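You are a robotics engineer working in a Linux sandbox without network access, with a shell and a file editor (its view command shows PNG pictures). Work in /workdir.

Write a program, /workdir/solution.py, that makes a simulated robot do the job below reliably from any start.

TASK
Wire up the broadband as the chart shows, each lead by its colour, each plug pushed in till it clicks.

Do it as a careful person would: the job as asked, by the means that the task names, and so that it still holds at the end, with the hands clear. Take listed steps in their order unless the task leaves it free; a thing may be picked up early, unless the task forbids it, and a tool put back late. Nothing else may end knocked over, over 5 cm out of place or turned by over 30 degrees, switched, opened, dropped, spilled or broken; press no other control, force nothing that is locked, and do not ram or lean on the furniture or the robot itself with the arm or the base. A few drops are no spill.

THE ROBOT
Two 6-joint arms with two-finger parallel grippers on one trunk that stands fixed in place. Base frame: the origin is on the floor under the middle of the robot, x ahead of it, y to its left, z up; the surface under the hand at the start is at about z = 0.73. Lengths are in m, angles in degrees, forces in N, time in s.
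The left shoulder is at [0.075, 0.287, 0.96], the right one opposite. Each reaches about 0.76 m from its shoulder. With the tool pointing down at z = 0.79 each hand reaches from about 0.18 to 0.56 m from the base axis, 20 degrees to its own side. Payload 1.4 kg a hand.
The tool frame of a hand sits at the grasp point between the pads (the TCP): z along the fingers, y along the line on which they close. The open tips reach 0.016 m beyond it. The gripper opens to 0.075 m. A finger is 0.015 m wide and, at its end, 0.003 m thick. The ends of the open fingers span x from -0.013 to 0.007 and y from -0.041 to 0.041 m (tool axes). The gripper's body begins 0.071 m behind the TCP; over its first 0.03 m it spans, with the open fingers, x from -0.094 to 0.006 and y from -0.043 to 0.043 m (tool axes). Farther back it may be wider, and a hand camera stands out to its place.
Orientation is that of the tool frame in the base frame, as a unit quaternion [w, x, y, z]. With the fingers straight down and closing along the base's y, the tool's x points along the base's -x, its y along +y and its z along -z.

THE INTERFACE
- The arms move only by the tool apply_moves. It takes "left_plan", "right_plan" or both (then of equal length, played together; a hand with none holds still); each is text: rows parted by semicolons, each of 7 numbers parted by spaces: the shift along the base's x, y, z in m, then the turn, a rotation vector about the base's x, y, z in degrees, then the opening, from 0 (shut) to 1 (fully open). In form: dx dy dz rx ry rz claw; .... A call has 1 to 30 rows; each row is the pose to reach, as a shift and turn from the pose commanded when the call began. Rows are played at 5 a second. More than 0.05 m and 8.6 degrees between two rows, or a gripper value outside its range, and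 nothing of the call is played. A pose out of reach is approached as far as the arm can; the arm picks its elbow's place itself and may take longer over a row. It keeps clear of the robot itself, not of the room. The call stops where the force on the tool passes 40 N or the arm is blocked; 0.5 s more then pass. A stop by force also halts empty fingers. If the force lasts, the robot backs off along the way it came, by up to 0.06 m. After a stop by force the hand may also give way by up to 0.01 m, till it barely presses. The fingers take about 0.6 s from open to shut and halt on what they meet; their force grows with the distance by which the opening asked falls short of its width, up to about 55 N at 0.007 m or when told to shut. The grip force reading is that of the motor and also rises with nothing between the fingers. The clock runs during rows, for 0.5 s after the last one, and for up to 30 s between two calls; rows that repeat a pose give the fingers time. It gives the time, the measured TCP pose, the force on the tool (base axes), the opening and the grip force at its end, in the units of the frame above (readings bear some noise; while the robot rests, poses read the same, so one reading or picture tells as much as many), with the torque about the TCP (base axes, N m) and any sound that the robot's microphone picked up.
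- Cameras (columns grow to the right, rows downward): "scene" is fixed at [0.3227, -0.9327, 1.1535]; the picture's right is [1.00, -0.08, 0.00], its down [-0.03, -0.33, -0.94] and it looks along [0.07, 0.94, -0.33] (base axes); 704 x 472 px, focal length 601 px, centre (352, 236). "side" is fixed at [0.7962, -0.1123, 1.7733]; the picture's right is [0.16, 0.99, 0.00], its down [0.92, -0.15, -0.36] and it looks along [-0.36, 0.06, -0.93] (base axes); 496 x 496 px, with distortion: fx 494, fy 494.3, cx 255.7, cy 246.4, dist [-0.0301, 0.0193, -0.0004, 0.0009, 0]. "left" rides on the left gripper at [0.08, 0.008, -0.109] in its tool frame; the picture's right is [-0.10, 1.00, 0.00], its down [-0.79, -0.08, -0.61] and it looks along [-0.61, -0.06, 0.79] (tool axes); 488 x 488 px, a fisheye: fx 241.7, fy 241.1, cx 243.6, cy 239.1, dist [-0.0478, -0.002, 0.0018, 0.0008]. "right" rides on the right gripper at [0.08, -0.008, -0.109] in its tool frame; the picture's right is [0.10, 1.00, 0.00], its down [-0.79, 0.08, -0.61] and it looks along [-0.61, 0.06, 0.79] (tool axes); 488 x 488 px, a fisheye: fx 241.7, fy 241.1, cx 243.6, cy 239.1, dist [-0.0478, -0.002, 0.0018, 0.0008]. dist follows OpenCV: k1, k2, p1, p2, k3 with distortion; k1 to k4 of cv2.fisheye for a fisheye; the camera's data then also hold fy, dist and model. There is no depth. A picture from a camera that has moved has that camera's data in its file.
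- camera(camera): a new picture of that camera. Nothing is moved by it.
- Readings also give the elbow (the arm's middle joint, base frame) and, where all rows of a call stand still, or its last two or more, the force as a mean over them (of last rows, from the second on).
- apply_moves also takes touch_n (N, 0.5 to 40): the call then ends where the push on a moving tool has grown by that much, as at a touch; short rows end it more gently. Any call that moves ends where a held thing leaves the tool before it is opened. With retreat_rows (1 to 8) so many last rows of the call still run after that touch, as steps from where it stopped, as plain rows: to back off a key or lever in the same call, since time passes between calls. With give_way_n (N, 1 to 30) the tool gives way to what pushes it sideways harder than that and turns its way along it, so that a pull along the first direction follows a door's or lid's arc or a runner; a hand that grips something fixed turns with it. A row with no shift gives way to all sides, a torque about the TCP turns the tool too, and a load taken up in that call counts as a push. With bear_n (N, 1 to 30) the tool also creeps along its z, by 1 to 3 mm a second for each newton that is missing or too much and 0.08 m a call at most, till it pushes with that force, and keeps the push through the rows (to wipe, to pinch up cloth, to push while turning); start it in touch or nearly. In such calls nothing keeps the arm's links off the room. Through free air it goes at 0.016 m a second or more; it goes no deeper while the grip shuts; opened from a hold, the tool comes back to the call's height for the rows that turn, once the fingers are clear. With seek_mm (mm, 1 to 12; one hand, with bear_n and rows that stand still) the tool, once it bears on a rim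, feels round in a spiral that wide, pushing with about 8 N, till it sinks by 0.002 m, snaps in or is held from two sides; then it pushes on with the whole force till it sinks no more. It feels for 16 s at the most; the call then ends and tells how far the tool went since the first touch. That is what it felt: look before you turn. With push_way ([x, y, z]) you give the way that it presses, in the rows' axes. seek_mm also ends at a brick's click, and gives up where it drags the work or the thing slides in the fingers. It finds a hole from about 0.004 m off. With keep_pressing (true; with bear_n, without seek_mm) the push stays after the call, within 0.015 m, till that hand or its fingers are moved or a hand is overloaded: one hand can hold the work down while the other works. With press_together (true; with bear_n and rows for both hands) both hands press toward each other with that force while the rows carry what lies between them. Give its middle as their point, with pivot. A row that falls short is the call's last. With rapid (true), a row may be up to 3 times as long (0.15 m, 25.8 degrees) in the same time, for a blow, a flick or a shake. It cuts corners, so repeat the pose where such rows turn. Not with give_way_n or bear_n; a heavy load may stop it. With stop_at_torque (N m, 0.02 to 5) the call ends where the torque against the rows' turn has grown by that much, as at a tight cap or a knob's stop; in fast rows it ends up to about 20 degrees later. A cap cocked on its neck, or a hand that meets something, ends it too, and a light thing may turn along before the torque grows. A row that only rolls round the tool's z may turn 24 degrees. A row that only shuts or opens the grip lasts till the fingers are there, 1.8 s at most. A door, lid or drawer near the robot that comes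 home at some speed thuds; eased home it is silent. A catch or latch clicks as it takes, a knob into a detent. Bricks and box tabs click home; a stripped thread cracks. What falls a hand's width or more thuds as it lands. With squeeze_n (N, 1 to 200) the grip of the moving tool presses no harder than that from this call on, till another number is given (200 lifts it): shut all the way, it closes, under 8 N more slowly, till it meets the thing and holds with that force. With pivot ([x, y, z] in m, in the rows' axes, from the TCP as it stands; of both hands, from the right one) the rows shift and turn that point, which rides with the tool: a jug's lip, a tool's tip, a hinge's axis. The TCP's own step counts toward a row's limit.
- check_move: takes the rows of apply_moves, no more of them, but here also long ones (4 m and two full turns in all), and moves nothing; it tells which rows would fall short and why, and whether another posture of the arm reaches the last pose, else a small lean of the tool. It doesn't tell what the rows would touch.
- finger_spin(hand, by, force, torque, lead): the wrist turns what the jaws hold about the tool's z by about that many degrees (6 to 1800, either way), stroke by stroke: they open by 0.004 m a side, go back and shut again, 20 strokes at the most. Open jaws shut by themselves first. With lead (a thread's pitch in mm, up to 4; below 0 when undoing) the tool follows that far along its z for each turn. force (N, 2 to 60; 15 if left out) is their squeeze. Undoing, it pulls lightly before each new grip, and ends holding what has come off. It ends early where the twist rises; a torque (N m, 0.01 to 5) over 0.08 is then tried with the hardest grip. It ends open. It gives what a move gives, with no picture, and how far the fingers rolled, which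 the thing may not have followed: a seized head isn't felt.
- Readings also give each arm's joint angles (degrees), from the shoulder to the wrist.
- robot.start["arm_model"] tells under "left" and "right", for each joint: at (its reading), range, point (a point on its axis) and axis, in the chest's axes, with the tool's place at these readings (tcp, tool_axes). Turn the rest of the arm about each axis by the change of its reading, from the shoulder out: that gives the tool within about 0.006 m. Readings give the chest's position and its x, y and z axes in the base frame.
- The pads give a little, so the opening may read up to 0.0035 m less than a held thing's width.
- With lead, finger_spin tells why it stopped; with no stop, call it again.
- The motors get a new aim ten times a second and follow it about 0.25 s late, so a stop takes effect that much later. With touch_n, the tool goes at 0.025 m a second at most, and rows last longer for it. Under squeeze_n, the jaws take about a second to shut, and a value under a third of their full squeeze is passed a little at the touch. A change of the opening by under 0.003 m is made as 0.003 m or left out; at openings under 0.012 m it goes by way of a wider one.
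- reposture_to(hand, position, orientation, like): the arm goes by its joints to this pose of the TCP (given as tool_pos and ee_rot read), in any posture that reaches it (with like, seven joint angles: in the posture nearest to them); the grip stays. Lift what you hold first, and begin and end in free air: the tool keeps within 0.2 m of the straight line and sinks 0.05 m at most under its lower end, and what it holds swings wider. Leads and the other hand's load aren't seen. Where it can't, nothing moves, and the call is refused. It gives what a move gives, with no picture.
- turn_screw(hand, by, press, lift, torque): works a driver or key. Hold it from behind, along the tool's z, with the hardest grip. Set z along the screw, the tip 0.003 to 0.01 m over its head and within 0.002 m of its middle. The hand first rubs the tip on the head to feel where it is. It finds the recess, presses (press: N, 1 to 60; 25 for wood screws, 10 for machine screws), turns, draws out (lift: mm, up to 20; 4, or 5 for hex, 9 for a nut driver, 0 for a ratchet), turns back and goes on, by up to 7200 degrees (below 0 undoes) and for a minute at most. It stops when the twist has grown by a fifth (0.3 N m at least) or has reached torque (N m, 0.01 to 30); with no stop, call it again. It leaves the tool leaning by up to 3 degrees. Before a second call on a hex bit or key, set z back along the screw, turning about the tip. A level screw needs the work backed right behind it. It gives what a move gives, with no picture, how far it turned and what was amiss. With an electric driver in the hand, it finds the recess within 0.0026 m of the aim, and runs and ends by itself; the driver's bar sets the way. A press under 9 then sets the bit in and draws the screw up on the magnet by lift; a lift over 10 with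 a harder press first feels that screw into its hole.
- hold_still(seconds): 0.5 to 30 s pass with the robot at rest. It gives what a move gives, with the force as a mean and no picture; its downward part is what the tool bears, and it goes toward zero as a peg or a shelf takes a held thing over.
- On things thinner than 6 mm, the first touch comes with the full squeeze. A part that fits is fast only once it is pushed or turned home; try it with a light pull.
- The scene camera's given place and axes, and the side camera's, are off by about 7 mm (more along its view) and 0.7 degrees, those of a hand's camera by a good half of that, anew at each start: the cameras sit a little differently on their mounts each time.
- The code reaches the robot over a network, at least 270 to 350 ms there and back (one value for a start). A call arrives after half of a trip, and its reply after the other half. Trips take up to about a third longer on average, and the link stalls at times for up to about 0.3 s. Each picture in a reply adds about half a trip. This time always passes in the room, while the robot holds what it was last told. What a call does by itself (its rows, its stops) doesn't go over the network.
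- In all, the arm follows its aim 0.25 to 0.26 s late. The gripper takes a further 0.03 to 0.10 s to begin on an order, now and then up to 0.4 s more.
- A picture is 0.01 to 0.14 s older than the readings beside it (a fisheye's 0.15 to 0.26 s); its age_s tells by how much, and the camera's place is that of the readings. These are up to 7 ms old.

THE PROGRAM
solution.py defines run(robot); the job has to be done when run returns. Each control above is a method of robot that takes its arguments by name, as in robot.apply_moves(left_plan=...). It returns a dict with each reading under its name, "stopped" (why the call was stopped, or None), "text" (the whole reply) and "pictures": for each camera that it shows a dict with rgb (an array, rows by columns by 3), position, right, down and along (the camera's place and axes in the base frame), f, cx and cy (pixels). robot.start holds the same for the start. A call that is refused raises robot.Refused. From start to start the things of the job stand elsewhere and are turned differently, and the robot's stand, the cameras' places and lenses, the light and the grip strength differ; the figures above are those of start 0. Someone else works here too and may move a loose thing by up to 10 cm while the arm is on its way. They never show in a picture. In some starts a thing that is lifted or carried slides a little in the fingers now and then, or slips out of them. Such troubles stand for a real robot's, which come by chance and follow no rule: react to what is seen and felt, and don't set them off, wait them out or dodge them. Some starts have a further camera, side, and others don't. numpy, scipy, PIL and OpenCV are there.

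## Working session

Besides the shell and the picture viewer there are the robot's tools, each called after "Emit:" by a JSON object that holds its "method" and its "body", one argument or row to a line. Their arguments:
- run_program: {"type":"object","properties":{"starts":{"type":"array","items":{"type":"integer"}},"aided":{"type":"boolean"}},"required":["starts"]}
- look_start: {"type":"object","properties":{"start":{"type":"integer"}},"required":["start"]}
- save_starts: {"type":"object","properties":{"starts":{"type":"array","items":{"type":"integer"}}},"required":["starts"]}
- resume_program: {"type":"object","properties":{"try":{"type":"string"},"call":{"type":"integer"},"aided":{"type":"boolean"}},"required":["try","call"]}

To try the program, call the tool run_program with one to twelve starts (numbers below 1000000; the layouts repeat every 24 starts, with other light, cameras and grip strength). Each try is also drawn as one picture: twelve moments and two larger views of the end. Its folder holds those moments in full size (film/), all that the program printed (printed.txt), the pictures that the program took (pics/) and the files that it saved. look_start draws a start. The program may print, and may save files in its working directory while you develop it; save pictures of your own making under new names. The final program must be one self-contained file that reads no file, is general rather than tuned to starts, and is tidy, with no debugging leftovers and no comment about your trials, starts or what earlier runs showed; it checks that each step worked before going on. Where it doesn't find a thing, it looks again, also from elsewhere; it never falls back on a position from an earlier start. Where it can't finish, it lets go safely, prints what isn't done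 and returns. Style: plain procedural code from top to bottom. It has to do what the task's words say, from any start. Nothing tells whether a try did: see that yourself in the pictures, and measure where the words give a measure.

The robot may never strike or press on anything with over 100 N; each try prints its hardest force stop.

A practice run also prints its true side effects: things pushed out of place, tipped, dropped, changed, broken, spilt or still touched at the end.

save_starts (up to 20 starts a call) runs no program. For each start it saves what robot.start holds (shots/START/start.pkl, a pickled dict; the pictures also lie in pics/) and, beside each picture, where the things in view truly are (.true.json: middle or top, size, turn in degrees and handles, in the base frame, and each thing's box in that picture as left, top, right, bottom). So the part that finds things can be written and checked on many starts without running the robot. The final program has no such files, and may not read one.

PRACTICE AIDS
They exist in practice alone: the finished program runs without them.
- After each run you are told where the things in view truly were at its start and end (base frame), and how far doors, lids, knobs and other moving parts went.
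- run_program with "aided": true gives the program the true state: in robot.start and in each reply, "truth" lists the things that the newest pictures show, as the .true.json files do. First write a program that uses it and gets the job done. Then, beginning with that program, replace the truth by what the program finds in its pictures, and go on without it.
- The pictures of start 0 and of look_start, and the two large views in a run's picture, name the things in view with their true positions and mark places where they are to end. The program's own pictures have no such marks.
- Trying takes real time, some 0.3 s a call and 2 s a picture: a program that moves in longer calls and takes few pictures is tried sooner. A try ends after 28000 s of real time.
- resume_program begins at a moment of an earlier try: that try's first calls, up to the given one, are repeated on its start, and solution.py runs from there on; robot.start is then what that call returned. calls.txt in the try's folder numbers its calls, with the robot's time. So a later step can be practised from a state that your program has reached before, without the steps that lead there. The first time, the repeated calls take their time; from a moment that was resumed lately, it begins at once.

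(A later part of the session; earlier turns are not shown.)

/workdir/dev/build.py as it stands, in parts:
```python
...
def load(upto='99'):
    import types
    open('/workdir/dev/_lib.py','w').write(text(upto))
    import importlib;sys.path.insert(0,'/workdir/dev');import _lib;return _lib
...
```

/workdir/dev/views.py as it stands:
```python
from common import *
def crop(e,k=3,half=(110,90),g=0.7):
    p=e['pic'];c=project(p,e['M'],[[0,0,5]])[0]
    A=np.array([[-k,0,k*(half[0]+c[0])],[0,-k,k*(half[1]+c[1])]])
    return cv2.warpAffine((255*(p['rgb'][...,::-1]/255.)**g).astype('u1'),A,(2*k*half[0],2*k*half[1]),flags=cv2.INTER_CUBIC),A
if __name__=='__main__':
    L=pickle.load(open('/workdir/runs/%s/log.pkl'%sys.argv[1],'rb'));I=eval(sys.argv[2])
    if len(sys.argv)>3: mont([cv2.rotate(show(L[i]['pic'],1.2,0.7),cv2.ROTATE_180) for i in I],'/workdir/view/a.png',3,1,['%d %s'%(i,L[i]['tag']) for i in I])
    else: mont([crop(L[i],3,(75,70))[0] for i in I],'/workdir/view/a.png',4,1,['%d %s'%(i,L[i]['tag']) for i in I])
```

```bash
cd /workdir; cat dev/hooks.py dev/build.py dev/r.py dev/rep.sh dev/v2.py; cat src/02_board.py | cut -c1-220
```

```text
# ================= development hooks
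import pickle, time, os, sys, traceback, copy
np.set_printoptions(precision=2, suppress=True, linewidth=250, legacy='1.25')
LOG=[];TXT=open('log.txt','w');CALLS=[0];LAST={};CUR={}
def say(*a):
    print('[%d %.0fs]'%(CALLS[0],CUR['rig'].reading['time_s'] if 'rig' in CUR else 0),*a,file=TXT,flush=True)
_look,_play=look,play
def state_of(rig): return copy.deepcopy({k:x for k,x in vars(rig).items() if k not in('robot','reading','marks')})
def true_board():
    b=np.array(BOARD_NEAR[:2])+CUR['rig'].errors[:2]
    return CUR.get('TB',pose((round((b[0]-11.3)/50)*50+11.3,round((b[1]-20)/50)*50+20,730)))
def true_plug(colour,kind,near):
    B=true_board();T=[t for t in LAST.get('truth') or [] if t['name']==colour+' plug']
    if not T: return None
    t=min(T,key=lambda t:np.linalg.norm(carry(inverse(B),np.array(t['centre'])*1000)-middle_of(near)))
    yaw=(t['yaw']+90-heading_of(near)+90)%180-90+heading_of(near)
    return pose(carry(inverse(B),np.array(t['centre'])*1000),(0,0,yaw))@pose(turn=(0,90-t['tilt'],0))@pose((-(PLUGS[kind][2]-BODY-BOOT)/2,0,0))
def versus(plug,socket=None):
    s=socket or CUR['socket'];k=SOCKETS[s][0];tp=true_plug(COLOUR[s],k,plug)
    if tp is None: return ''
    a=inverse(plug)@tp
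    return 'true-est nose %s pitch/yaw %s'%(carry(a,[PLUGS[k][2],0,0])-[PLUGS[k][2],0,0],turn_of(a)[1:])
def snap(rig,hand):
    r=listen(rig,rig.robot.camera(camera=hand));CALLS[0]+=1;LAST['truth']=r.get('truth');LAST['raw']=r['pictures'][hand]
    f=sys._getframe(1);tag=next(g.name for g in traceback.extract_stack()[-2::-1] if g.name not in('look','look_from'))
    LOG.append(dict(call=CALLS[0],tag=tag,h=hand,pic=LAST['raw'],truth=LAST['truth'],T=tool_now(rig,hand)@rig.mounts[hand],M=rig.mounts[hand].copy(),w=read_width(rig,hand),socket=CUR.get('socket'),r={k:x for k,x in rig.reading.items() if k not in('pictures','truth','arm_model')},state=state_of(rig)))
    return prepared(r['pictures'][hand])
def look(rig,hand,*a,**k):
    before=tool_now(rig,hand);v=_look(rig,hand,*a,**k);now=tool_now(rig,hand)
    LOG[-1].update(T=v['camera'],n=v['marks'],state=state_of(rig))
    say('LOOK #%d'%(len(LOG)-1),LOG[-1]['tag'],hand,'marks',v['marks'],'tool',now[:3,3],'corr',difference(now,before),'sd',np.sqrt(np.diag(v['covariance'])))
    return v
def read_force(rig,hand): return np.array(rig.reading[hand+'_contact_force'])
def play(rig,hand,steps,**o):
    CUR['rig']=rig;CUR['hand']=hand
    a=read_tool(rig.reading,hand);s=_play(rig,hand,steps,**o);CALLS[0]+=1;r=rig.reading
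    extra=[l for l in r['text'].split('\n') if not l.startswith(('left','right','time_s','chest','stops so far'))]
    f=sys._getframe(1)
    while f.f_code.co_name in('shift','move'): f=f.f_back
    say('  mv',f.f_code.co_name,hand[0],len(steps),np.array(steps[-1],float),'short',np.array(steps[-1])-difference(read_tool(r,hand),a),'F',read_force(rig,hand),'w %.1f/%.0f g%.0f'%(read_width(rig,hand),rig.openings[hand],r[hand+'_grip_force']),o or '',extra or '')
    return s
def wrap(name,before=None,after=None):
    if name not in globals(): return
    f=globals()[name]
    def g(*a,**k):
        if before: before(*a,**k)
        out=f(*a,**k)
        if after: after(out,*a,**k)
        return out
    globals()[name]=g
def brief(p): return '%s %.0f'%(middle_of(p)[:2].round(),heading_of(p))
def b_inspect(rig,job,s):
    CUR['socket']=s;CUR['rig']=rig;say('==== WIRE',COLOUR[s],s,brief(job.plugs[s]))
    pickle.dump((CALLS[0],state_of(rig),job,rig.reading|{'pictures':None}),open('state_%d.pkl'%CALLS[0],'wb'))
def a_inspect(o,rig,job,s):
    LOG[-1].update(plug=job.plugs.get(s),seated=set(rig.seated))
    say('INSPECT #%d'%(len(LOG)-1),rig.active,o[1],*((brief(job.plugs[s]),versus(job.plugs[s]) if o[1] else '','covers',list({c:a for a,c in job.covers.get(s,[])[::-1]}.items())) if s in job.plugs else ['[none] 0']))
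wrap('inspect',b_inspect,a_inspect)
wrap('wire',None,lambda o,rig,job,s,*a:say('==== RESULT',COLOUR[s],s,o))
wrap('survey',None,lambda o,rig,job:[say('SEEN',COLOUR[s],s,brief(p),list({c:a for a,c in job.covers.get(s,[])[::-1]}.items())) for s,p in job.plugs.items()])
wrap('guess_plug',None,lambda o,rig,job,s,t:say('GUESS',s,brief(job.plugs[s]) if s in job.plugs else None))
def site_picture(site,e,plan):
    T=site.table;xs,ys=(T['corner'][j]+np.arange(T['seen'].shape[j])*T['cell'] for j in (0,1))
    im=(255*(sample(e['pic']['rgb'].astype('f4'),project(e['pic'],e['T'],np.stack(np.broadcast_arrays(xs[:,None],ys[None],7),-1)))/255)**0.7).astype('u1')[...,::-1].copy()
    im[(site.room>0)&(site.room<1)]=(255,0,255);im[(site.air>0)&(site.air<1)]=(255,255,255)
    px=lambda q:np.round((np.array(q)[...,:2]-T['corner'])/T['cell'])[...,::-1].astype(np.int32)
    def rect(pl,a,b,w,col): cv2.polylines(im,[px(carry(pl,[[a,w/2,0],[b,w/2,0],[b,-w/2,0],[a,-w/2,0]]))],True,col,1)
    rect(site.plug,-BODY,0,15,(0,255,0))
    for q in px(site.cord): cv2.circle(im,tuple(q.tolist()),1,(255,255,0),-1)
    if plan:
        rect(plan[1],-BODY/2-9,-BODY/2+9,plan[2]+6,(0,0,0));rect(plan[5],-BODY,0,15,(255,255,255));cv2.arrowedLine(im,*map(tuple,px([plan[3][:3,3],plan[4][:3,3]]).tolist()),(0,0,0),1)
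    return im[::-1,::-1].copy()
def a_plan(o,rig,s,site,opts):
    say('SHIFTS',len(opts),o and (o[0],brief(o[1]),o[2],o[4][:3,3],brief(o[5])));cv2.imwrite('site_%03d.png'%(len(LOG)-1),site_picture(site,LOG[-1],o))
wrap('plan_shift',None,a_plan)
wrap('hook_on',None,lambda o,*a:o and say('HOOK',o))
wrap('is_home',lambda rig,job,s,*a:CUR.update(socket=s),lambda o,rig,job,s,*a:o or say('NOT HOME',s))
wrap('way_out',None,lambda o,*a:say('WAYOUT',o[:2,3]) if o[:3,3].any() else None)
wrap('set_astride',None,lambda o,rig,h,t:say('GRIP',h,'width %.1f'%read_width(rig,h),'pitch %.0f'%np.degrees(np.arccos(-t[2,2])),'off',difference(tool_now(rig,h),t)[:3]))
wrap('first_choices',None,lambda o,*a:say('ORDER',' '.join(COLOUR[e][:3]+'LR'[CHART[COLOUR[e]].index(e)]+' %.1f'%o[e] for e in sorted(o,key=o.get))))
def a_fit(o,view,kind,plug,*a):
    t=LOG[-1]['T']@inverse(LOG[-1]['M']);c=inverse(plug)@o[0];LOG[-1].update(plug=plug,kind=kind,colour=COLOUR[CUR['socket']],held=inverse(t)@plug,fitted=inverse(t)@o[0])
    tp=true_plug(COLOUR[CUR['socket']],kind,plug)
    f=lambda c:'(%.1f %.1f %.0f)'%(*(carry(c,[PLUGS[kind][2],0,0])[::2]-[PLUGS[kind][2],0]),turn_of(c)[1])
    say('HELD #%d score %.1f fit'%(len(LOG)-1,o[1]),f(c),'true',None if tp is None else f(inverse(plug)@tp))
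wrap('fit_held',None,a_fit)
def b_press(rig,hand,s,travel,force,*a):
    CUR['x0']=tool_now(rig,hand)[:3,3];k=SOCKETS[s][0];tp=true_plug(COLOUR[s],k,socket_pose(s))
    CUR['nose']='' if tp is None or travel[0]<=0 else 'true nose (%.1f %.1f %.1f) tilt %.0f'%(*(carry(tp,[PLUGS[k][2]-SEAT,0,0])-socket_pose(s)[:3,3]),turn_of(tp)[1])
wrap('press',b_press,lambda o,rig,hand,s,travel,force,*a:say('PRESS',SOCKETS[s][0],o,np.round(travel,1),force,'went',(tool_now(rig,hand)[:3,3]-CUR['x0']).round(1),CUR['nose']))
wrap('stands_out',None,lambda o,v,s:(LOG[-1].update(plug=socket_pose(s)),say('HOME? #%d'%(len(LOG)-1),s[1],np.round(o,1),versus(socket_pose(s),s)[:32])))
def dump(): pickle.dump(LOG,open('log.pkl','wb'))
_run=run
def run(robot):
    try:
        if 'RESUME' in globals():
            CALLS[0],state,job,reading=pickle.load(open('/workdir/runs/%s/state_%d.pkl'%RESUME,'rb'))
            rig=SimpleNamespace(robot=robot,reading=robot.start if 'left_tool_pos' in robot.start else reading,marks=board_marks(),**state);CUR['rig']=rig;vars(rig).setdefault('grounds',{h:np.zeros(3) for h in SIDE});vars(job).setdefault('covers',{});vars(job).setdefault('outcomes',collections.defaultdict(list));vars(rig).setdefault('sounds',set());job.misses=[m for m in job.misses if m.ndim==2]
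            globals().get('experiment',work)(rig,job)
        else: _run(robot)
    except Exception: say(traceback.format_exc())
    say('END');dump()
import glob,sys,os
def text(upto='99',extra=''):
    return ''.join(open(f).read() for f in sorted(glob.glob('/workdir/src/*.py')) if os.path.basename(f)[:2]<=upto)+extra
def load(upto='99'):
    import types
    open('/workdir/dev/_lib.py','w').write(text(upto))
    import importlib;sys.path.insert(0,'/workdir/dev');import _lib;return _lib
if __name__=='__main__':
    open('/workdir/solution.py','w').write(text('99',''.join(open(f).read() for f in sys.argv[1:])))

RESUME=('024_start55',473)
#!/bin/bash
# short report of a run: rep.sh 018
for d in /workdir/runs/$1_*; do echo "== $(basename $d) $(tail -1 $d/log.txt)"
python3 - $d/log.txt <<'P'
import sys,re
line='';out=[]
for l in open(sys.argv[1]):
    if '==== WIRE' in l:
        if line.startswith('@') and not ended: print(line,'-> put off/lost')
        ended=False;m=re.match(r"\[(\d+) .*WIRE (\w+) \('(\w+)'",l);line='@%s %s/%s'%(m[1],m[2][:3],m[3][:3]);bad=False
    elif 'INSPECT' in l:
        m=re.search(r'#(\d+) (\w)\w+ (\w+) (\[.*?\] \S+)( true-est nose \[(.*?)\] pitch/yaw \[(.*?)\])?',l);line+=' #%s%s %s'%(m[1],m[2],re.sub(r'[. ]+',' ',m[4]))+' UNSEEN'*(m[3]=='False')
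        if m[6] and max(abs(float(x)) for x in m[6].split())>3.4: line+=' ERR[%s]'%m[6];bad=True
    elif 'GRIP' in l: m=re.search(r'width (\S+) pitch (\d+) off \[(.*)\]',l);o=[float(x) for x in m[3].split()];line+=' g%s/p%s'%(m[1],m[2])+(' off%s'%o if max(map(abs,o))>3.6 else '')
    elif 'SHIFTS' in l: line+=' S'
    elif 'HOOK' in l: line+=' HOOK'
    elif 'GUESS' in l: print('   ',l.strip())
    elif 'WAYOUT' in l: line+=' W'
    elif 'HELD' in l:
        m=re.search(r'#(\d+) score (\S+) fit \((.*?)\) true \(?(.*?)\)?$',l);f=[float(x) for x in m[3].split()]
        t=[float(x) for x in m[4].split()] if m[4]!='None' else f
        if abs(t[1])>2 or abs(t[2])>4 or abs(t[0])>3.5 or abs(f[1]-t[1])>2.2: line+=' HELD#%s s%s fit%s true%s'%(m[1],m[2],f,t);bad=True
    elif 'PRESS' in l:
        ok=' True ' in l;line+=' P+' if ok else ' P-%s'%re.sub(r'\s+',' ',l.split('False')[1].strip()).replace('true nose','n');bad|=not ok
    elif 'stopped in' in l: line+=' STOP(%s)'%l.split()[3];bad=True
    elif 'HOME?' in l:
        m=re.search(r'#(\d+) .*?\[(.*?)\]',l);o=[float(x) for x in m[2].split()]
        if o[0]>=2.5 or o[1]<3: print('   ',l.strip()[:110])
    elif 'RESULT' in l:
        r=l.strip().split(') ')[-1];ended=True
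        if r!='home' or bad: print(line,'->',r)
        else: out.append(line.split()[1])
    elif 'SEEN' in l and 'survey' not in line:
        if line.startswith('@') and not ended: print(line,'-> lost')
        line='survey';print(l.split(']')[0]+'] survey')
    elif 'NOT HOME' in l or 'Traceback' in l or 'Error' in l or 'Refused' in l: print(l.strip())
print('plain:',len(out))
P
done
from views import *
items=eval(sys.argv[1]);ims=[];labs=[]
for run,I in items:
    L=pickle.load(open('/workdir/runs/%s/log.pkl'%run,'rb'))
    for i in I:
        ims.append(crop(L[i],5,(38,42),1.0)[0] if len(sys.argv)<3 else cv2.rotate(show(L[i]['pic'],1.0,0.7),cv2.ROTATE_180));labs.append('%s %d %s'%(run,i,L[i]['tag']))
mont(ims,'/workdir/view/a.png',4 if len(sys.argv)<3 else 3,1,labs)
# The board and its devices as rounded boxes: x from, x to, y from, y to, z from, z to, edge radius.
BOXES = {
    'board': (-2.2, 197.5, -405, 405, 0, 12, 0),
    'TELEPHONE': (0, 119, 262.5, 377.5, 12.4, 74, 5.5),
    'ROUTER': (0, 129.3, 49.8, 240.2, 12.4, 74, 5.5),
    'FIBRE': (102, 191.6, -87, 22.2, 12.2, 74, 3.6),
    'DRIVE': (0, 129.3, -232.4, -118.3, 12.2, 74, 4.2),
    'BACKUP': (0, 126.3, -377.2, -263, 12.8, 74, 3.6),
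}
DARK_DEVICES = ('TELEPHONE', 'ROUTER', 'DRIVE')
# Sockets by device and label: kind and y. All are at one height.
SOCKETS = {
    ('TELEPHONE', 'LINE'): ('RJ45', 320, 46),
    ('ROUTER', 'PHONE'): ('RJ45', 203, 46),
    ('ROUTER', 'WAN'): ('RJ45', 145, 46),
    ('ROUTER', 'LAN'): ('RJ45', 87, 46),
    ('FIBRE', 'LAN'): ('RJ45', -5.3, 46),
    ('FIBRE', 'POWER'): ('barrel', -59.3, 46),
    ('DRIVE', 'LAN'): ('RJ45', -147.2, 46),
    ('DRIVE', 'USB'): ('USB-C', -203.2, 46),
    ('BACKUP', '12 V'): ('barrel', -292, 46),
    ('BACKUP', 'USB'): ('USB-A', -348, 46),
}
HOLES = {'RJ45': (12.9, 8.9), 'barrel': (6.7, 6.7), 'USB-C': (9.4, 3.4), 'USB-A': (13.3, 5.9)}
# Printed words: device, face, text, y, z on a front or x on a top, and type size.
PRINT = [(d, 'front', t, y+0.2, 63.4, {'LINE':11.45,'LAN':11.45,'POWER':10.9}.get(t,11.1)) for (d, t), (k, y, z) in SOCKETS.items()] + [
    (d, 'top', t, y+0.2, BOXES[d][0] + 11.3, {'PHONE': 11.4, 'POWER': 10.7,'USB':13.5,'12 V':13.6}.get(t, 14.1)) for (d, t), (k, y, z) in SOCKETS.items()] + [
    ('TELEPHONE', 'top', 'TELEPHONE', 320.2, 35.6, 11.45), ('ROUTER', 'top', 'ROUTER', 145.1, 35.6, 16.85), ('FIBRE', 'top', 'FIBRE', -31.7, 137.6, 20.8),
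    ('DRIVE', 'top', 'DRIVE', -175.1, 35.6, 21.05), ('BACKUP', 'top', 'BACKUP', -319.9, 35.6, 16.2)]

# Plugs, in their own frame (x ahead, the origin in the body's front face): the body's width and height,
# then the nose's length, width and height.
PLUGS = {'RJ45': (15, 13, 12, 11.7, 7.7), 'barrel': (12, 12, 9.5, 5.5, 5.5),
         'USB-A': (16, 10, 8, 12.1, 4.7), 'USB-C': (13, 9, 6.5, 8.2, 2.4)}
BODY, BOOT = 27.5, 11
# The chart: each lead's colour and its two sockets.
CHART = {
    'red': (('TELEPHONE', 'LINE'), ('ROUTER', 'PHONE')),
    'yellow': (('ROUTER', 'WAN'), ('FIBRE', 'LAN')),
    'blue': (('ROUTER', 'LAN'), ('DRIVE', 'LAN')),
    'black': (('FIBRE', 'POWER'), ('BACKUP', '12 V')),
    'white': (('DRIVE', 'USB'), ('BACKUP', 'USB')),
}
COLOUR = {socket: colour for colour, ends in CHART.items() for socket in ends}
MATE = {socket: mate for a, b in CHART.values() for socket, mate in ((a, b), (b, a))}
SEAT = 0.8
CORD, CORD_SPAN = 385, 290
```

```bash
cd /workdir; ls runs | tail -8; dev/rep.sh 028 | cut -c1-260; ls shots | head -40
```

```text
024_start54
024_start55
024_start56
024_start57
025_start55
026_start55
027_start55
028_start55
== 028_start55 [1209 2314s] END
    [475 848s] GUESS ('DRIVE', 'LAN') [-40.  69.] 37
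    [477 851s] GUESS ('DRIVE', 'LAN') [ -92. -149.] -89
@473 blu/DRI #2r [ -97 -139 ] -100 ERR[-2.84 12.04  0.5 ] g12.2/p51 -> on its side
@491 blu/DRI #4r [ -97 -139 ] -100 ERR[-0.6   9.21  0.5 ] g12.2/p40 -> tipped
@509 blu/DRI #6r [ -85 -140 ] -115 S g2.2/p40 -> shifted
@527 blu/DRI #9r [-231 -50 ] -177 ERR[ 2.37 -7.51  0.5 ] S g11.9/p0 -> shifted
@545 blu/DRI #11l [-244 28 ] -145 S g11.9/p14 -> shifted
@561 blu/DRI #13r [-203 -72 ] -92 g12.2/p51 -> on its side
@576 blu/DRI #15l [-202 -72 ] -91 S g12.2/p14 -> shifted
@590 blu/DRI #17r [-104 -85 ] -41 g12.2/p36 -> on its side
@603 blu/DRI #19r [-104 -86 ] -41 g12.2/p28 -> tipped
@620 blu/DRI #21r [-121 -98 ] -56 g12.2/p36 -> on its side
@633 blu/DRI #23r [-122 -98 ] -55 g12.2/p14 -> tipped
@647 blu/DRI #25r [-123 -100 ] -76 g12.2/p51 -> on its side
@660 blu/DRI #27l [-121 -102 ] -77 g12.2/p14 -> tipped
@675 blu/DRI #29l [-115 -108 ] -81 g12.2/p51 -> on its side
@688 blu/DRI #31l [-113 -108 ] -80 g12.2/p0 -> tipped
@703 blu/DRI #33l [-105 -113 ] -81 g11.9/p51 -> on its side
@716 blu/DRI #35r [-105 -112 ] -81 g12.2/p0 -> tipped
@732 blu/DRI #37l [-104 -115 ] -83 g12.2/p51 -> on its side
@745 blu/DRI #39r [-104 -114 ] -83 g12.2/p0 -> tipped
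@761 blu/DRI #41r [-107 -117 ] -86 ERR[ 1.35 -0.84  3.5 ] g12.2/p51 -> on its side
@774 blu/DRI #43r [-110 -117 ] -87 ERR[1.26 0.13 3.5 ] g12.2/p28 -> tipped
@793 blu/DRI #45r [-102 -117 ] -88 ERR[ 1.23 -0.86  3.5 ] g12.2/p51 -> on its side
@808 blu/DRI #47r [-102 -116 ] -85 ERR[ 1.5  -1.16  3.5 ] g12.2/p0 -> tipped
@824 blu/DRI #49r [-101 -119 ] -85 ERR[ 2.04 -1.81  3.5 ] g12.2/p51 -> on its side
@837 blu/DRI #51r [-102 -119 ] -85 g12.2/p0 -> tipped
@853 blu/DRI #53r [-103 -122 ] -85 ERR[ 1.28 -1.06  3.5 ] g12.2/p51 -> on its side
@866 blu/DRI #55r [-104 -121 ] -86 ERR[ 1.95 -0.53  3.5 ] g12.2/p0 -> tipped
@882 blu/DRI #57r [-101 -124 ] -85 ERR[ 2.18 -1.31  3.5 ] g12.2/p51 -> on its side
@895 blu/DRI #59r [-103 -124 ] -83 ERR[ 1.8  -2.48  3.5 ] g12.2/p0 -> tipped
@911 blu/DRI #61r [-101 -125 ] -85 ERR[2.24 0.11 3.5 ] g12.2/p51 -> on its side
@924 blu/DRI #63r [ -99 -122 ] -83 ERR[ 2.24 -0.57  3.5 ] g12.2/p0 -> tipped
@940 blu/DRI #65r [ -93 -125 ] -81 ERR[ 1.62 -1.6   3.5 ] g12.2/p51 -> on its side
@953 blu/DRI #67r [ -95 -125 ] -83 ERR[ 1.53 -0.58  3.5 ] g17.6/p0 -> not gripped
@966 blu/DRI #69r [ -97 -125 ] -85 ERR[ 1.51 -1.02  3.5 ] g12.2/p51 -> on its side
@979 blu/DRI #71r [ -97 -125 ] -83 ERR[ 1.69 -1.66  3.5 ] g17.3/p0 -> not gripped
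@992 blu/DRI #73r [ -96 -124 ] -83 ERR[ 1.35 -0.72  3.5 ] g12.2/p51 -> on its side
@1005 blu/DRI #75r [ -96 -123 ] -83 ERR[ 2.15 -0.47  3.5 ] g12.2/p0 -> tipped
@1021 blu/DRI #77r [ -87 -127 ] -80 ERR[ 0.62 -0.15  3.5 ] g18.0/p51 -> not gripped
@1034 blu/DRI #79r [ -88 -127 ] -80 ERR[ 0.33 -1.37  3.5 ] g18.4/p51 -> not gripped
@1049 blu/DRI #81r [ -86 -126 ] -80 ERR[-0.06 -1.04  3.5 ] g17.6/p51 -> not gripped
@1064 blu/DRI #83r [ -85 -124 ] -77 ERR[ 0.59 -2.55  3.5 ] S g17.6/p14 -> shifted
@1080 blu/DRI #85r [-82 -86 ] -55 ERR[-0.68 -1.22  3.5 ] g18.7/p36 -> not gripped
@1091 blu/DRI #87r [-83 -86 ] -56 ERR[ 0.37 -0.98  3.5 ] g18.7/p36 -> not gripped
@1102 blu/DRI #89r [-83 -87 ] -57 ERR[ 0.08 -1.16  3.5 ] g18.7/p36 -> not gripped
@1113 blu/DRI #91r [-82 -87 ] -58 ERR[-0.51 -2.21  3.5 ] S g18.4/p14 -> shifted
    [1174 2250s] HOME? #103 USB [2.8 4.6] true-est nose [-1.79  0.72 -0.21
plain: 1
0
1
10
11
12
13
14
15
16
17
18
19
2
20
21
22
23
3
4
5
6
7
8
9
```

```bash
cd /workdir; sed -n '/^\[603 /,/^\[660 /p' runs/028_start55/log.txt | cut -c1-230; cd dev; python - <<'E'
import pickle
L=pickle.load(open('/workdir/runs/028_start55/log.pkl','rb'))
for i in (19,21,23,41,77):
    print(i,[t for t in L[i]['truth'] if t['name'].startswith('blue')])
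E
```

```text
[603 1122s]   mv let_go r 6 [ 2.89  2.56 72.05  0.41 -0.55  0.05] short [-2.21 -0.54 -1.65 -0.11 -0.19  0.12] F [0.3 0.7 0.3] w 40.3/40 g0  
[603 1122s] ==== RESULT blue ('DRIVE', 'LAN') on its side
[603 1122s] ORDER bluR 12.3
[603 1122s] ==== WIRE blue ('DRIVE', 'LAN') [-103.  -85.] -41
[604 1125s]   mv look_from r 10 [20.6  -6.16 29.62  9.11 24.02 41.84] short [ 0.3  -1.76 -4.48 -0.76  0.85 -0.32] F [-8.7 -4.9 -0.5] w 74.9/75 g0  
[605 1125s] LOOK #19 inspect right marks 18 tool [-88.67 -79.44 134.98] corr [-0.05  4.15  0.68  0.01 -0.15  0.09] sd [0.22 0.34 0.3  0.04 0.11 0.05]
[605 1125s] INSPECT #19 right True [-104.  -86.] -41 true-est nose [ 0.25 -1.92  1.5 ] pitch/yaw [ 0. -2.] covers []
[605 1125s] ORDER bluR 12.3
[606 1127s]   mv rise r 2 [ 0.24  0.15 14.99  0.    0.    0.  ] short [-0.36  0.05  0.59  0.35  0.   -0.08] F [-3.1 -2.2  0.2] w 74.9/75 g0  
[607 1130s]   mv park r 8 [-116.87 -293.81   64.82   -2.41   -7.88   -0.38] short [-2.17  0.59  0.52  0.29 -0.44  0.35] F [ 1.6 -0.9  0.2] w 74.9/75 g0  
[608 1133s]   mv look_from l 12 [  95.93 -456.8  -120.13   -4.98  -12.82  -41.04] short [-0.17  0.   -4.13  0.01  0.43 -0.08] F [-2.3  1.6  0.3] w 24.1/24 g0  
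[609 1133s] LOOK #20 tip_over left marks 6 tool [-112.05  -80.62  104.15] corr [-1.64 -0.48  0.05 -0.11 -0.04 -0.28] sd [0.4  1.   0.53 0.12 0.14 0.21]
[610 1136s]   mv set_astride l 5 [  1.57   0.39 -62.71   0.28   0.43   0.19] short [-0.03  0.49  0.29 -0.08 -0.06  0.26] F [-1.7  1.8  0.2] w 24.1/24 g0  
[611 1137s]   mv set_astride l 2 [ -0.01   0.47 -15.75  -0.08  -0.06   0.26] short [ 0.69  1.97  0.15 -0.09  0.05 -0.02] F [ 3.7 -3.7 -2.1] w 24.1/24 g0  
[612 1139s]   mv set_astride l 4 [  0.7    1.96 -10.38  -0.09   0.05  -0.02] short [-0.7  -0.44 -2.98 -0.04  0.03 -0.23] F [-1.2  0.5  2.6] w 24.1/24 g0  
[613 1140s]   mv set_grip l 2 [0. 0. 0. 0. 0. 0.] short [-0.1   0.1   0.1   0.36 -0.31  0.07] F [-1.5  0.8  1.8] w 12.2/0 g60  
[613 1140s] GRIP left width 12.2 pitch 28 off [0.79 0.35 1.4 ]
[614 1142s]   mv tip_over l 4 [-0.83 -0.32 18.68  0.32 -0.28 -0.16] short [ 2.77 -2.82 12.58 -0.5  -0.93 -0.04] F [ 0.6 -0.5 -0.9] w 12.2/0 g60  
[615 1145s]   mv tip_over l 11 [  6.77   1.44   1.9  -41.8   35.22   0.17] short [-2.93  1.34 -7.4  -0.16  1.2  -0.21] F [-0.6 -0.7 -0.2] w 11.9/0 g60  
[616 1147s]   mv tip_over l 4 [ -2.93   1.34 -21.43  -0.3    1.04  -0.54] short [ 1.27 -0.36  0.47 -0.19 -0.29 -0.19] F [-2.3  0.8  0.4] w 11.9/0 g60  
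[617 1148s]   mv set_grip l 2 [0. 0. 0. 0. 0. 0.] short [ 0.7   1.5  -2.6   0.99 -0.37  0.32] F [-0.1 -0.7  1. ] w 18.0/18 g0  
[618 1150s]   mv tip_over l 6 [ 5.73 27.   16.91  0.88 -0.64  0.06] short [-1.17 -1.2   6.01 -0.31  0.11  0.05] F [ 6.4 -2.4 -4.7] w 18.0/18 g0  
[619 1152s]   mv let_go l 3 [-0.01  0.   18.03 -0.   -0.    0.01] short [ 0.99  1.    0.43 -0.04 -0.04  0.16] F [-2.2  0.1 -1.1] w 18.0/18 g0  
[620 1154s]   mv let_go l 5 [ 0.94  1.03 50.09 -0.04 -0.04  0.16] short [ 1.04 -1.17  1.09 -0.28 -0.13 -0.36] F [-0.1  0.2 -0.9] w 40.0/40 g0  
[620 1154s] ==== RESULT blue ('DRIVE', 'LAN') tipped
[620 1154s] ORDER bluR 12.3
[620 1154s] ==== WIRE blue ('DRIVE', 'LAN') [-104.  -86.] -41
[621 1155s]   mv rise l 4 [-0.05  0.02 51.23 -0.01 -0.    0.  ] short [-1.15 -0.08 -0.17  0.02  0.09 -0.05] F [ 1.5 -0.4 -0.1] w 40.0/40 g0  
[622 1159s]   mv park l 12 [-105.58  424.13   77.4    55.88   -7.88   31.19] short [-0.88  1.03 -2.2   0.15  0.25  0.14] F [2.6 0.1 1. ] w 40.0/40 g0  
[623 1161s]   mv look_from r 9 [113.82 290.19 -83.5    2.06   7.87   0.48] short [ 0.32 -0.11 -1.9  -0.42  0.54 -0.21] F [-2.6 -1.4 -0.3] w 74.9/75 g0  
[624 1161s] LOOK #21 inspect right marks 17 tool [-89.15 -84.73 132.25] corr [ 0.24  0.82  0.43  0.12 -0.11 -0.17] sd [0.22 0.35 0.31 0.04 0.11 0.05]
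[624 1161s] INSPECT #21 right True [-121.  -98.] -56 true-est nose [-0.09 -1.49  1.5 ] pitch/yaw [0. 0.] covers []
[624 1161s] ORDER bluR 12.1
[625 1166s]   mv look_from r 12 [-38.73  -7.45 -34.99 -12.22 -21.44 -57.02] short [-0.13  1.65  0.81 -0.32 -0.55  0.4 ] F [ 1.3  2.1 -0.7] w 31.0/31 g0  
[626 1166s] LOOK #22 take_plug right marks 8 tool [-125.95  -95.04   98.41] corr [-0.02 -2.59 -0.72  0.24 -0.42  0.08] sd [0.37 0.55 0.55 0.08 0.14 0.13]
[627 1168s]   mv set_astride r 4 [  0.4    3.88 -56.26  -0.81   0.17   0.27] short [-0.1  -2.32 -1.16  0.08 -0.01 -0.27] F [-0.2  0.2  0.2] w 31.0/31 g0  
[628 1170s]   mv set_astride r 2 [ -0.09  -2.31 -16.88   0.08  -0.01  -0.27] short [ 1.41  0.89  1.42  0.17 -0.16  0.05] F [-2.8 -3.7  1.5] w 31.0/31 g0  
[629 1171s]   mv set_astride r 4 [ 1.43  0.9  -8.88  0.17 -0.16  0.05] short [ 0.63 -0.2  -0.88  0.11 -0.12 -0.07] F [-1.5 -1.   1.8] w 31.0/31 g0  
[630 1173s]   mv set_grip r 2 [0. 0. 0. 0. 0. 0.] short [-1.   -0.1  -0.2  -0.14  0.2  -0.07] F [-0.7  0.2  0.8] w 12.2/0 g60  
[630 1173s] GRIP right width 12.2 pitch 36 off [ 0.39  0.32 -0.4 ]
[631 1174s]   mv set_grip r 2 [0. 0. 0. 0. 0. 0.] short [ 0.  -0.5  0.2  0.   0.   0. ] F [0.  1.3 0.8] w 25.2/25 g0  
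[632 1176s]   mv let_go r 3 [-0.01  0.02 17.65 -0.    0.   -0.  ] short [ 1.89  1.72  5.65  0.38 -0.37 -0.11] F [ 0.   0.5 -0.9] w 25.2/25 g0  
[633 1178s]   mv let_go r 6 [ 2.06  1.87 70.9   0.38 -0.37 -0.11] short [-2.44  0.47 -1.2  -0.09  0.21  0.2 ] F [ 5.8  5.5 -2. ] w 40.3/40 g0  
[633 1178s] ==== RESULT blue ('DRIVE', 'LAN') on its side
[633 1178s] ORDER bluR 12.2
[633 1178s] ==== WIRE blue ('DRIVE', 'LAN') [-121.  -98.] -56
[634 1181s]   mv look_from r 12 [17.93 -7.42 30.7  12.28 22.19 56.84] short [ 1.03 -2.42 -4.5  -0.46  0.31 -0.13] F [-2.3 -1.1  0.1] w 74.9/75 g0  
[635 1181s] LOOK #23 inspect right marks 17 tool [-108.4   -93.37  134.04] corr [-1.73  2.32 -0.4   0.03 -0.15 -0.01] sd [0.26 0.3  0.4  0.04 0.14 0.05]
[635 1181s] INSPECT #23 right True [-122.  -98.] -55 true-est nose [-0.23 -1.01  1.5 ] pitch/yaw [0. 0.] covers []
[635 1181s] ORDER bluR 12.1
[636 1186s]   mv look_from r 11 [-16.9   -1.02 -34.38  -1.82  -2.25 -55.44] short [ 0.    1.58  4.32  0.6  -0.66 -0.23] F [ 1.3  0.4 -0.1] w 24.1/24 g0  
[637 1186s] LOOK #24 tip_over right marks 2 tool [-124.37  -95.96   95.74] corr [ 0.  0.  0. -0. -0. -0.] sd [0.51 1.24 1.09 0.2  0.24 0.24]
[638 1189s]   mv set_astride r 4 [ -0.25   1.43 -53.36   0.22  -0.83  -0.21] short [-1.15 -0.97 -4.26 -0.45  0.47  0.31] F [0.5 0.2 0.3] w 24.1/24 g0  
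[639 1190s]   mv set_astride r 3 [ -1.16  -0.97 -19.96  -0.45   0.47   0.31] short [ 0.94  1.43  1.24  0.14 -0.13  0.24] F [-3.7 -2.2  1.9] w 24.1/24 g0  
[640 1192s]   mv set_astride r 4 [ 0.95  1.43 -9.05  0.15 -0.13  0.24] short [-1.05 -1.87 -1.35 -0.25  0.48 -0.19] F [-0.5 -0.5  0.2] w 24.1/24 g0  
[641 1193s]   mv set_grip r 2 [0. 0. 0. 0. 0. 0.] short [ 1.    0.4   0.2   0.39 -0.47  0.07] F [-1.  -0.4  0.7] w 12.2/0 g60  
[641 1193s] GRIP right width 12.2 pitch 14 off [ 0.06  1.48 -0.3 ]
[642 1195s]   mv tip_over r 4 [-0.06 -1.47 19.93  0.14  0.   -0.13] short [ 1.64  0.43  6.03  0.42 -0.43 -0.13] F [-0.1  0.1 -0.4] w 12.2/0 g60  
[643 1198s]   mv tip_over r 11 [-13.3   -9.01  17.55  31.93 -45.47   0.17] short [-2.2  -0.71 -5.05 -0.17  0.81  0.06] F [ 0.6  0.7 -0.1] w 12.2/0 g60  
[644 1200s]   mv tip_over r 4 [ -1.86  -0.53 -18.35  -0.23   0.77   0.2 ] short [ 1.94  1.07  1.45  0.05 -0.26 -0.21] F [ 0.1 -0.1  0.2] w 12.2/0 g60  
[645 1201s]   mv set_grip r 2 [0. 0. 0. 0. 0. 0.] short [ 0.2   0.3   0.4  -0.11 -0.17 -0.09] F [-0.7 -0.5  1.3] w 18.0/18 g0  
[646 1203s]   mv tip_over r 5 [-22.1   -6.77  21.83  -0.02  -0.39  -0.3 ] short [-1.6  -0.77  1.13  0.06  0.04 -0.1 ] F [ 0.2  0.1 -1.3] w 18.0/18 g0  
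[647 1205s]   mv let_go r 5 [-15.96  -0.77  57.09   0.06   0.07  -0.  ] short [-0.26  0.23 -0.61 -0.02  0.06  0.13] F [ 1.4 -0.3 -0.9] w 18.0/18 g0  
[647 1205s] ==== RESULT blue ('DRIVE', 'LAN') tipped
[647 1205s] ORDER bluR 12.1
[647 1205s] ==== WIRE blue ('DRIVE', 'LAN') [-122.  -98.] -55
[648 1209s]   mv look_from r 15 [ 87.88  16.36  17.62 -46.23  35.3   55.88] short [ 2.08  0.76  0.52 -0.63 -0.47  0.08] F [-6.1 -3.2 -2.2] w 74.5/75 g0  
[649 1209s] LOOK #25 inspect right marks 15 tool [-91.04 -97.14 130.26] corr [ 2.63  1.78  0.73  0.07 -0.37 -0.33] sd [0.31 0.26 0.42 0.04 0.18 0.04]
[649 1209s] INSPECT #25 right True [-123. -100.] -76 true-est nose [ 1.15 -1.17  2.5 ] pitch/yaw [0. 0.] covers []
[649 1209s] ORDER bluR 12.2
[650 1211s]   mv rise r 2 [ 0.45  0.19 19.8  -0.   -0.   -0.  ] short [-2.55 -1.11 -4.9  -0.44  0.93  0.02] F [-2.5 -1.9 -0.1] w 74.5/75 g0  
[651 1214s]   mv park r 8 [-118.54 -277.32   60.23   -2.34  -15.63    0.53] short [ 0.96 -0.02  3.93  0.61 -0.83  0.05] F [ 1.8 -0.6  1.5] w 74.5/75 g0  
[652 1218s]   mv look_from l 15 [  82.68 -469.89 -122.77  -23.85  -29.93  -73.55] short [-1.72 -2.79 -4.17 -0.26  0.17 -0.42] F [-5.2  2.6  1.8] w 31.0/31 g0  
[653 1218s] LOOK #26 take_plug left marks 7 tool [-123.56  -87.77  103.94] corr [-0.74  1.33 -0.15  0.22  0.18 -0.32] sd [0.54 0.82 0.51 0.11 0.13 0.2 ]
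[654 1220s]   mv set_astride l 5 [ -0.4   -6.49 -64.35  -0.26  -0.04  -0.16] short [-0.7   1.11 -0.75 -0.16  0.09  0.51] F [-1.1  0.9  0.8] w 31.0/31 g0  
[655 1222s]   mv set_astride l 2 [ -0.68   1.1  -16.84  -0.16   0.1    0.51] short [ 0.82  0.6   0.56  0.02  0.06 -0.18] F [-0.4  0.5  0.4] w 31.0/31 g0  
[656 1223s]   mv set_astride l 4 [  0.82   0.6  -10.     0.02   0.06  -0.18] short [-0.28  0.5  -3.2   0.15  0.14 -0.02] F [-1.7  0.5  0.6] w 31.0/31 g0  
[657 1225s]   mv set_grip l 2 [0. 0. 0. 0. 0. 0.] short [-0.9   0.5   0.5   0.2  -0.16  0.  ] F [-0.1  0.1  1.2] w 12.2/0 g60  
[657 1225s] GRIP left width 12.2 pitch 51 off [ 1.24 -0.98  1.2 ]
[658 1226s]   mv set_grip l 2 [0. 0. 0. 0. 0. 0.] short [-0.6   0.3  -0.1   0.19  0.32 -0.13] F [-1.3  1.2  1.5] w 25.2/25 g0  
[659 1228s]   mv let_go l 3 [-0.02 -0.01 18.13 -0.   -0.    0.  ] short [ 2.28 -2.01  8.23 -0.6  -0.65  0.07] F [ 1.3 -0.3 -2. ] w 25.2/25 g0  
[660 1230s]   mv let_go l 6 [ 2.17 -1.92 74.36 -0.6  -0.65  0.07] short [ 0.47  0.18  0.66 -0.12  0.09  0.04] F [ 0.4 -0.3 -0.6] w 40.0/40 g0  
19 [{'name': 'blue lead', 'centre': [0.423, 0.04, 0.749], 'corners': [[0.378, 0.022, 0.746], [0.439, -0.051, 0.738], [0.523, 0.108, 0.776], [0.5, 0.106, 0.772]], 'top_z': 0.776}, {'name': 'blue plug', 'centre': [0.547, 0.107, 0.776], 'size': [0.015, 0.013, 0.051], 'yaw': -91.0, 'tilt': 91, 'foot_top_z': [0.769, 0.783]}, {'name': 'blue plug', 'centre': [0.457, -0.067, 0.738], 'size': [0.015, 0.013, 0.051], 'yaw': -133.0, 'tilt': 90, 'foot_top_z': [0.73, 0.746]}]
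21 [{'name': 'blue lead', 'centre': [0.421, 0.038, 0.75], 'corners': [[0.376, 0.022, 0.748], [0.426, -0.059, 0.738], [0.523, 0.108, 0.776], [0.5, 0.106, 0.772]], 'top_z': 0.776}, {'name': 'blue plug', 'centre': [0.547, 0.107, 0.776], 'size': [0.015, 0.013, 0.051], 'yaw': -91.0, 'tilt': 91, 'foot_top_z': [0.769, 0.783]}, {'name': 'blue plug', 'centre': [0.439, -0.079, 0.738], 'size': [0.015, 0.013, 0.051], 'yaw': -146.0, 'tilt': 90, 'foot_top_z': [0.73, 0.745]}]
23 [{'name': 'blue lead', 'centre': [0.421, 0.038, 0.75], 'corners': [[0.376, 0.022, 0.748], [0.426, -0.06, 0.737], [0.523, 0.107, 0.776], [0.5, 0.106, 0.772]], 'top_z': 0.776}, {'name': 'blue plug', 'centre': [0.547, 0.107, 0.776], 'size': [0.015, 0.013, 0.051], 'yaw': -91.0, 'tilt': 91, 'foot_top_z': [0.769, 0.783]}, {'name': 'blue plug', 'centre': [0.439, -0.079, 0.738], 'size': [0.015, 0.013, 0.051], 'yaw': -145.0, 'tilt': 90, 'foot_top_z': [0.73, 0.745]}]
41 [{'name': 'blue lead', 'centre': [0.459, 0.022, 0.747], 'corners': [[0.451, -0.076, 0.74], [0.451, -0.076, 0.74], [0.523, 0.107, 0.775], [0.47, 0.091, 0.767]], 'top_z': 0.775}, {'name': 'blue plug', 'centre': [0.547, 0.107, 0.776], 'size': [0.015, 0.013, 0.051], 'yaw': -90.0, 'tilt': 91, 'foot_top_z': [0.769, 0.783]}, {'name': 'blue plug', 'centre': [0.453, -0.099, 0.74], 'size': [0.015, 0.013, 0.051], 'yaw': -175.0, 'tilt': 90, 'foot_top_z': [0.73, 0.749]}]
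77 [{'name': 'blue lead', 'centre': [0.467, 0.015, 0.748], 'corners': [[0.468, -0.085, 0.74], [0.468, -0.085, 0.74], [0.523, 0.107, 0.775], [0.471, 0.087, 0.767]], 'top_z': 0.775}, {'name': 'blue plug', 'centre': [0.547, 0.107, 0.776], 'size': [0.015, 0.013, 0.051], 'yaw': -89.0, 'tilt': 91, 'foot_top_z': [0.769, 0.783]}, {'name': 'blue plug', 'centre': [0.473, -0.108, 0.74], 'size': [0.015, 0.013, 0.051], 'yaw': -168.0, 'tilt': 90, 'foot_top_z': [0.73, 0.75]}]
```

```bash
cd /workdir/dev; python v2.py "[('028_start55',[2,19,21,23,41,77])]" full
```

```text
(no output)
```

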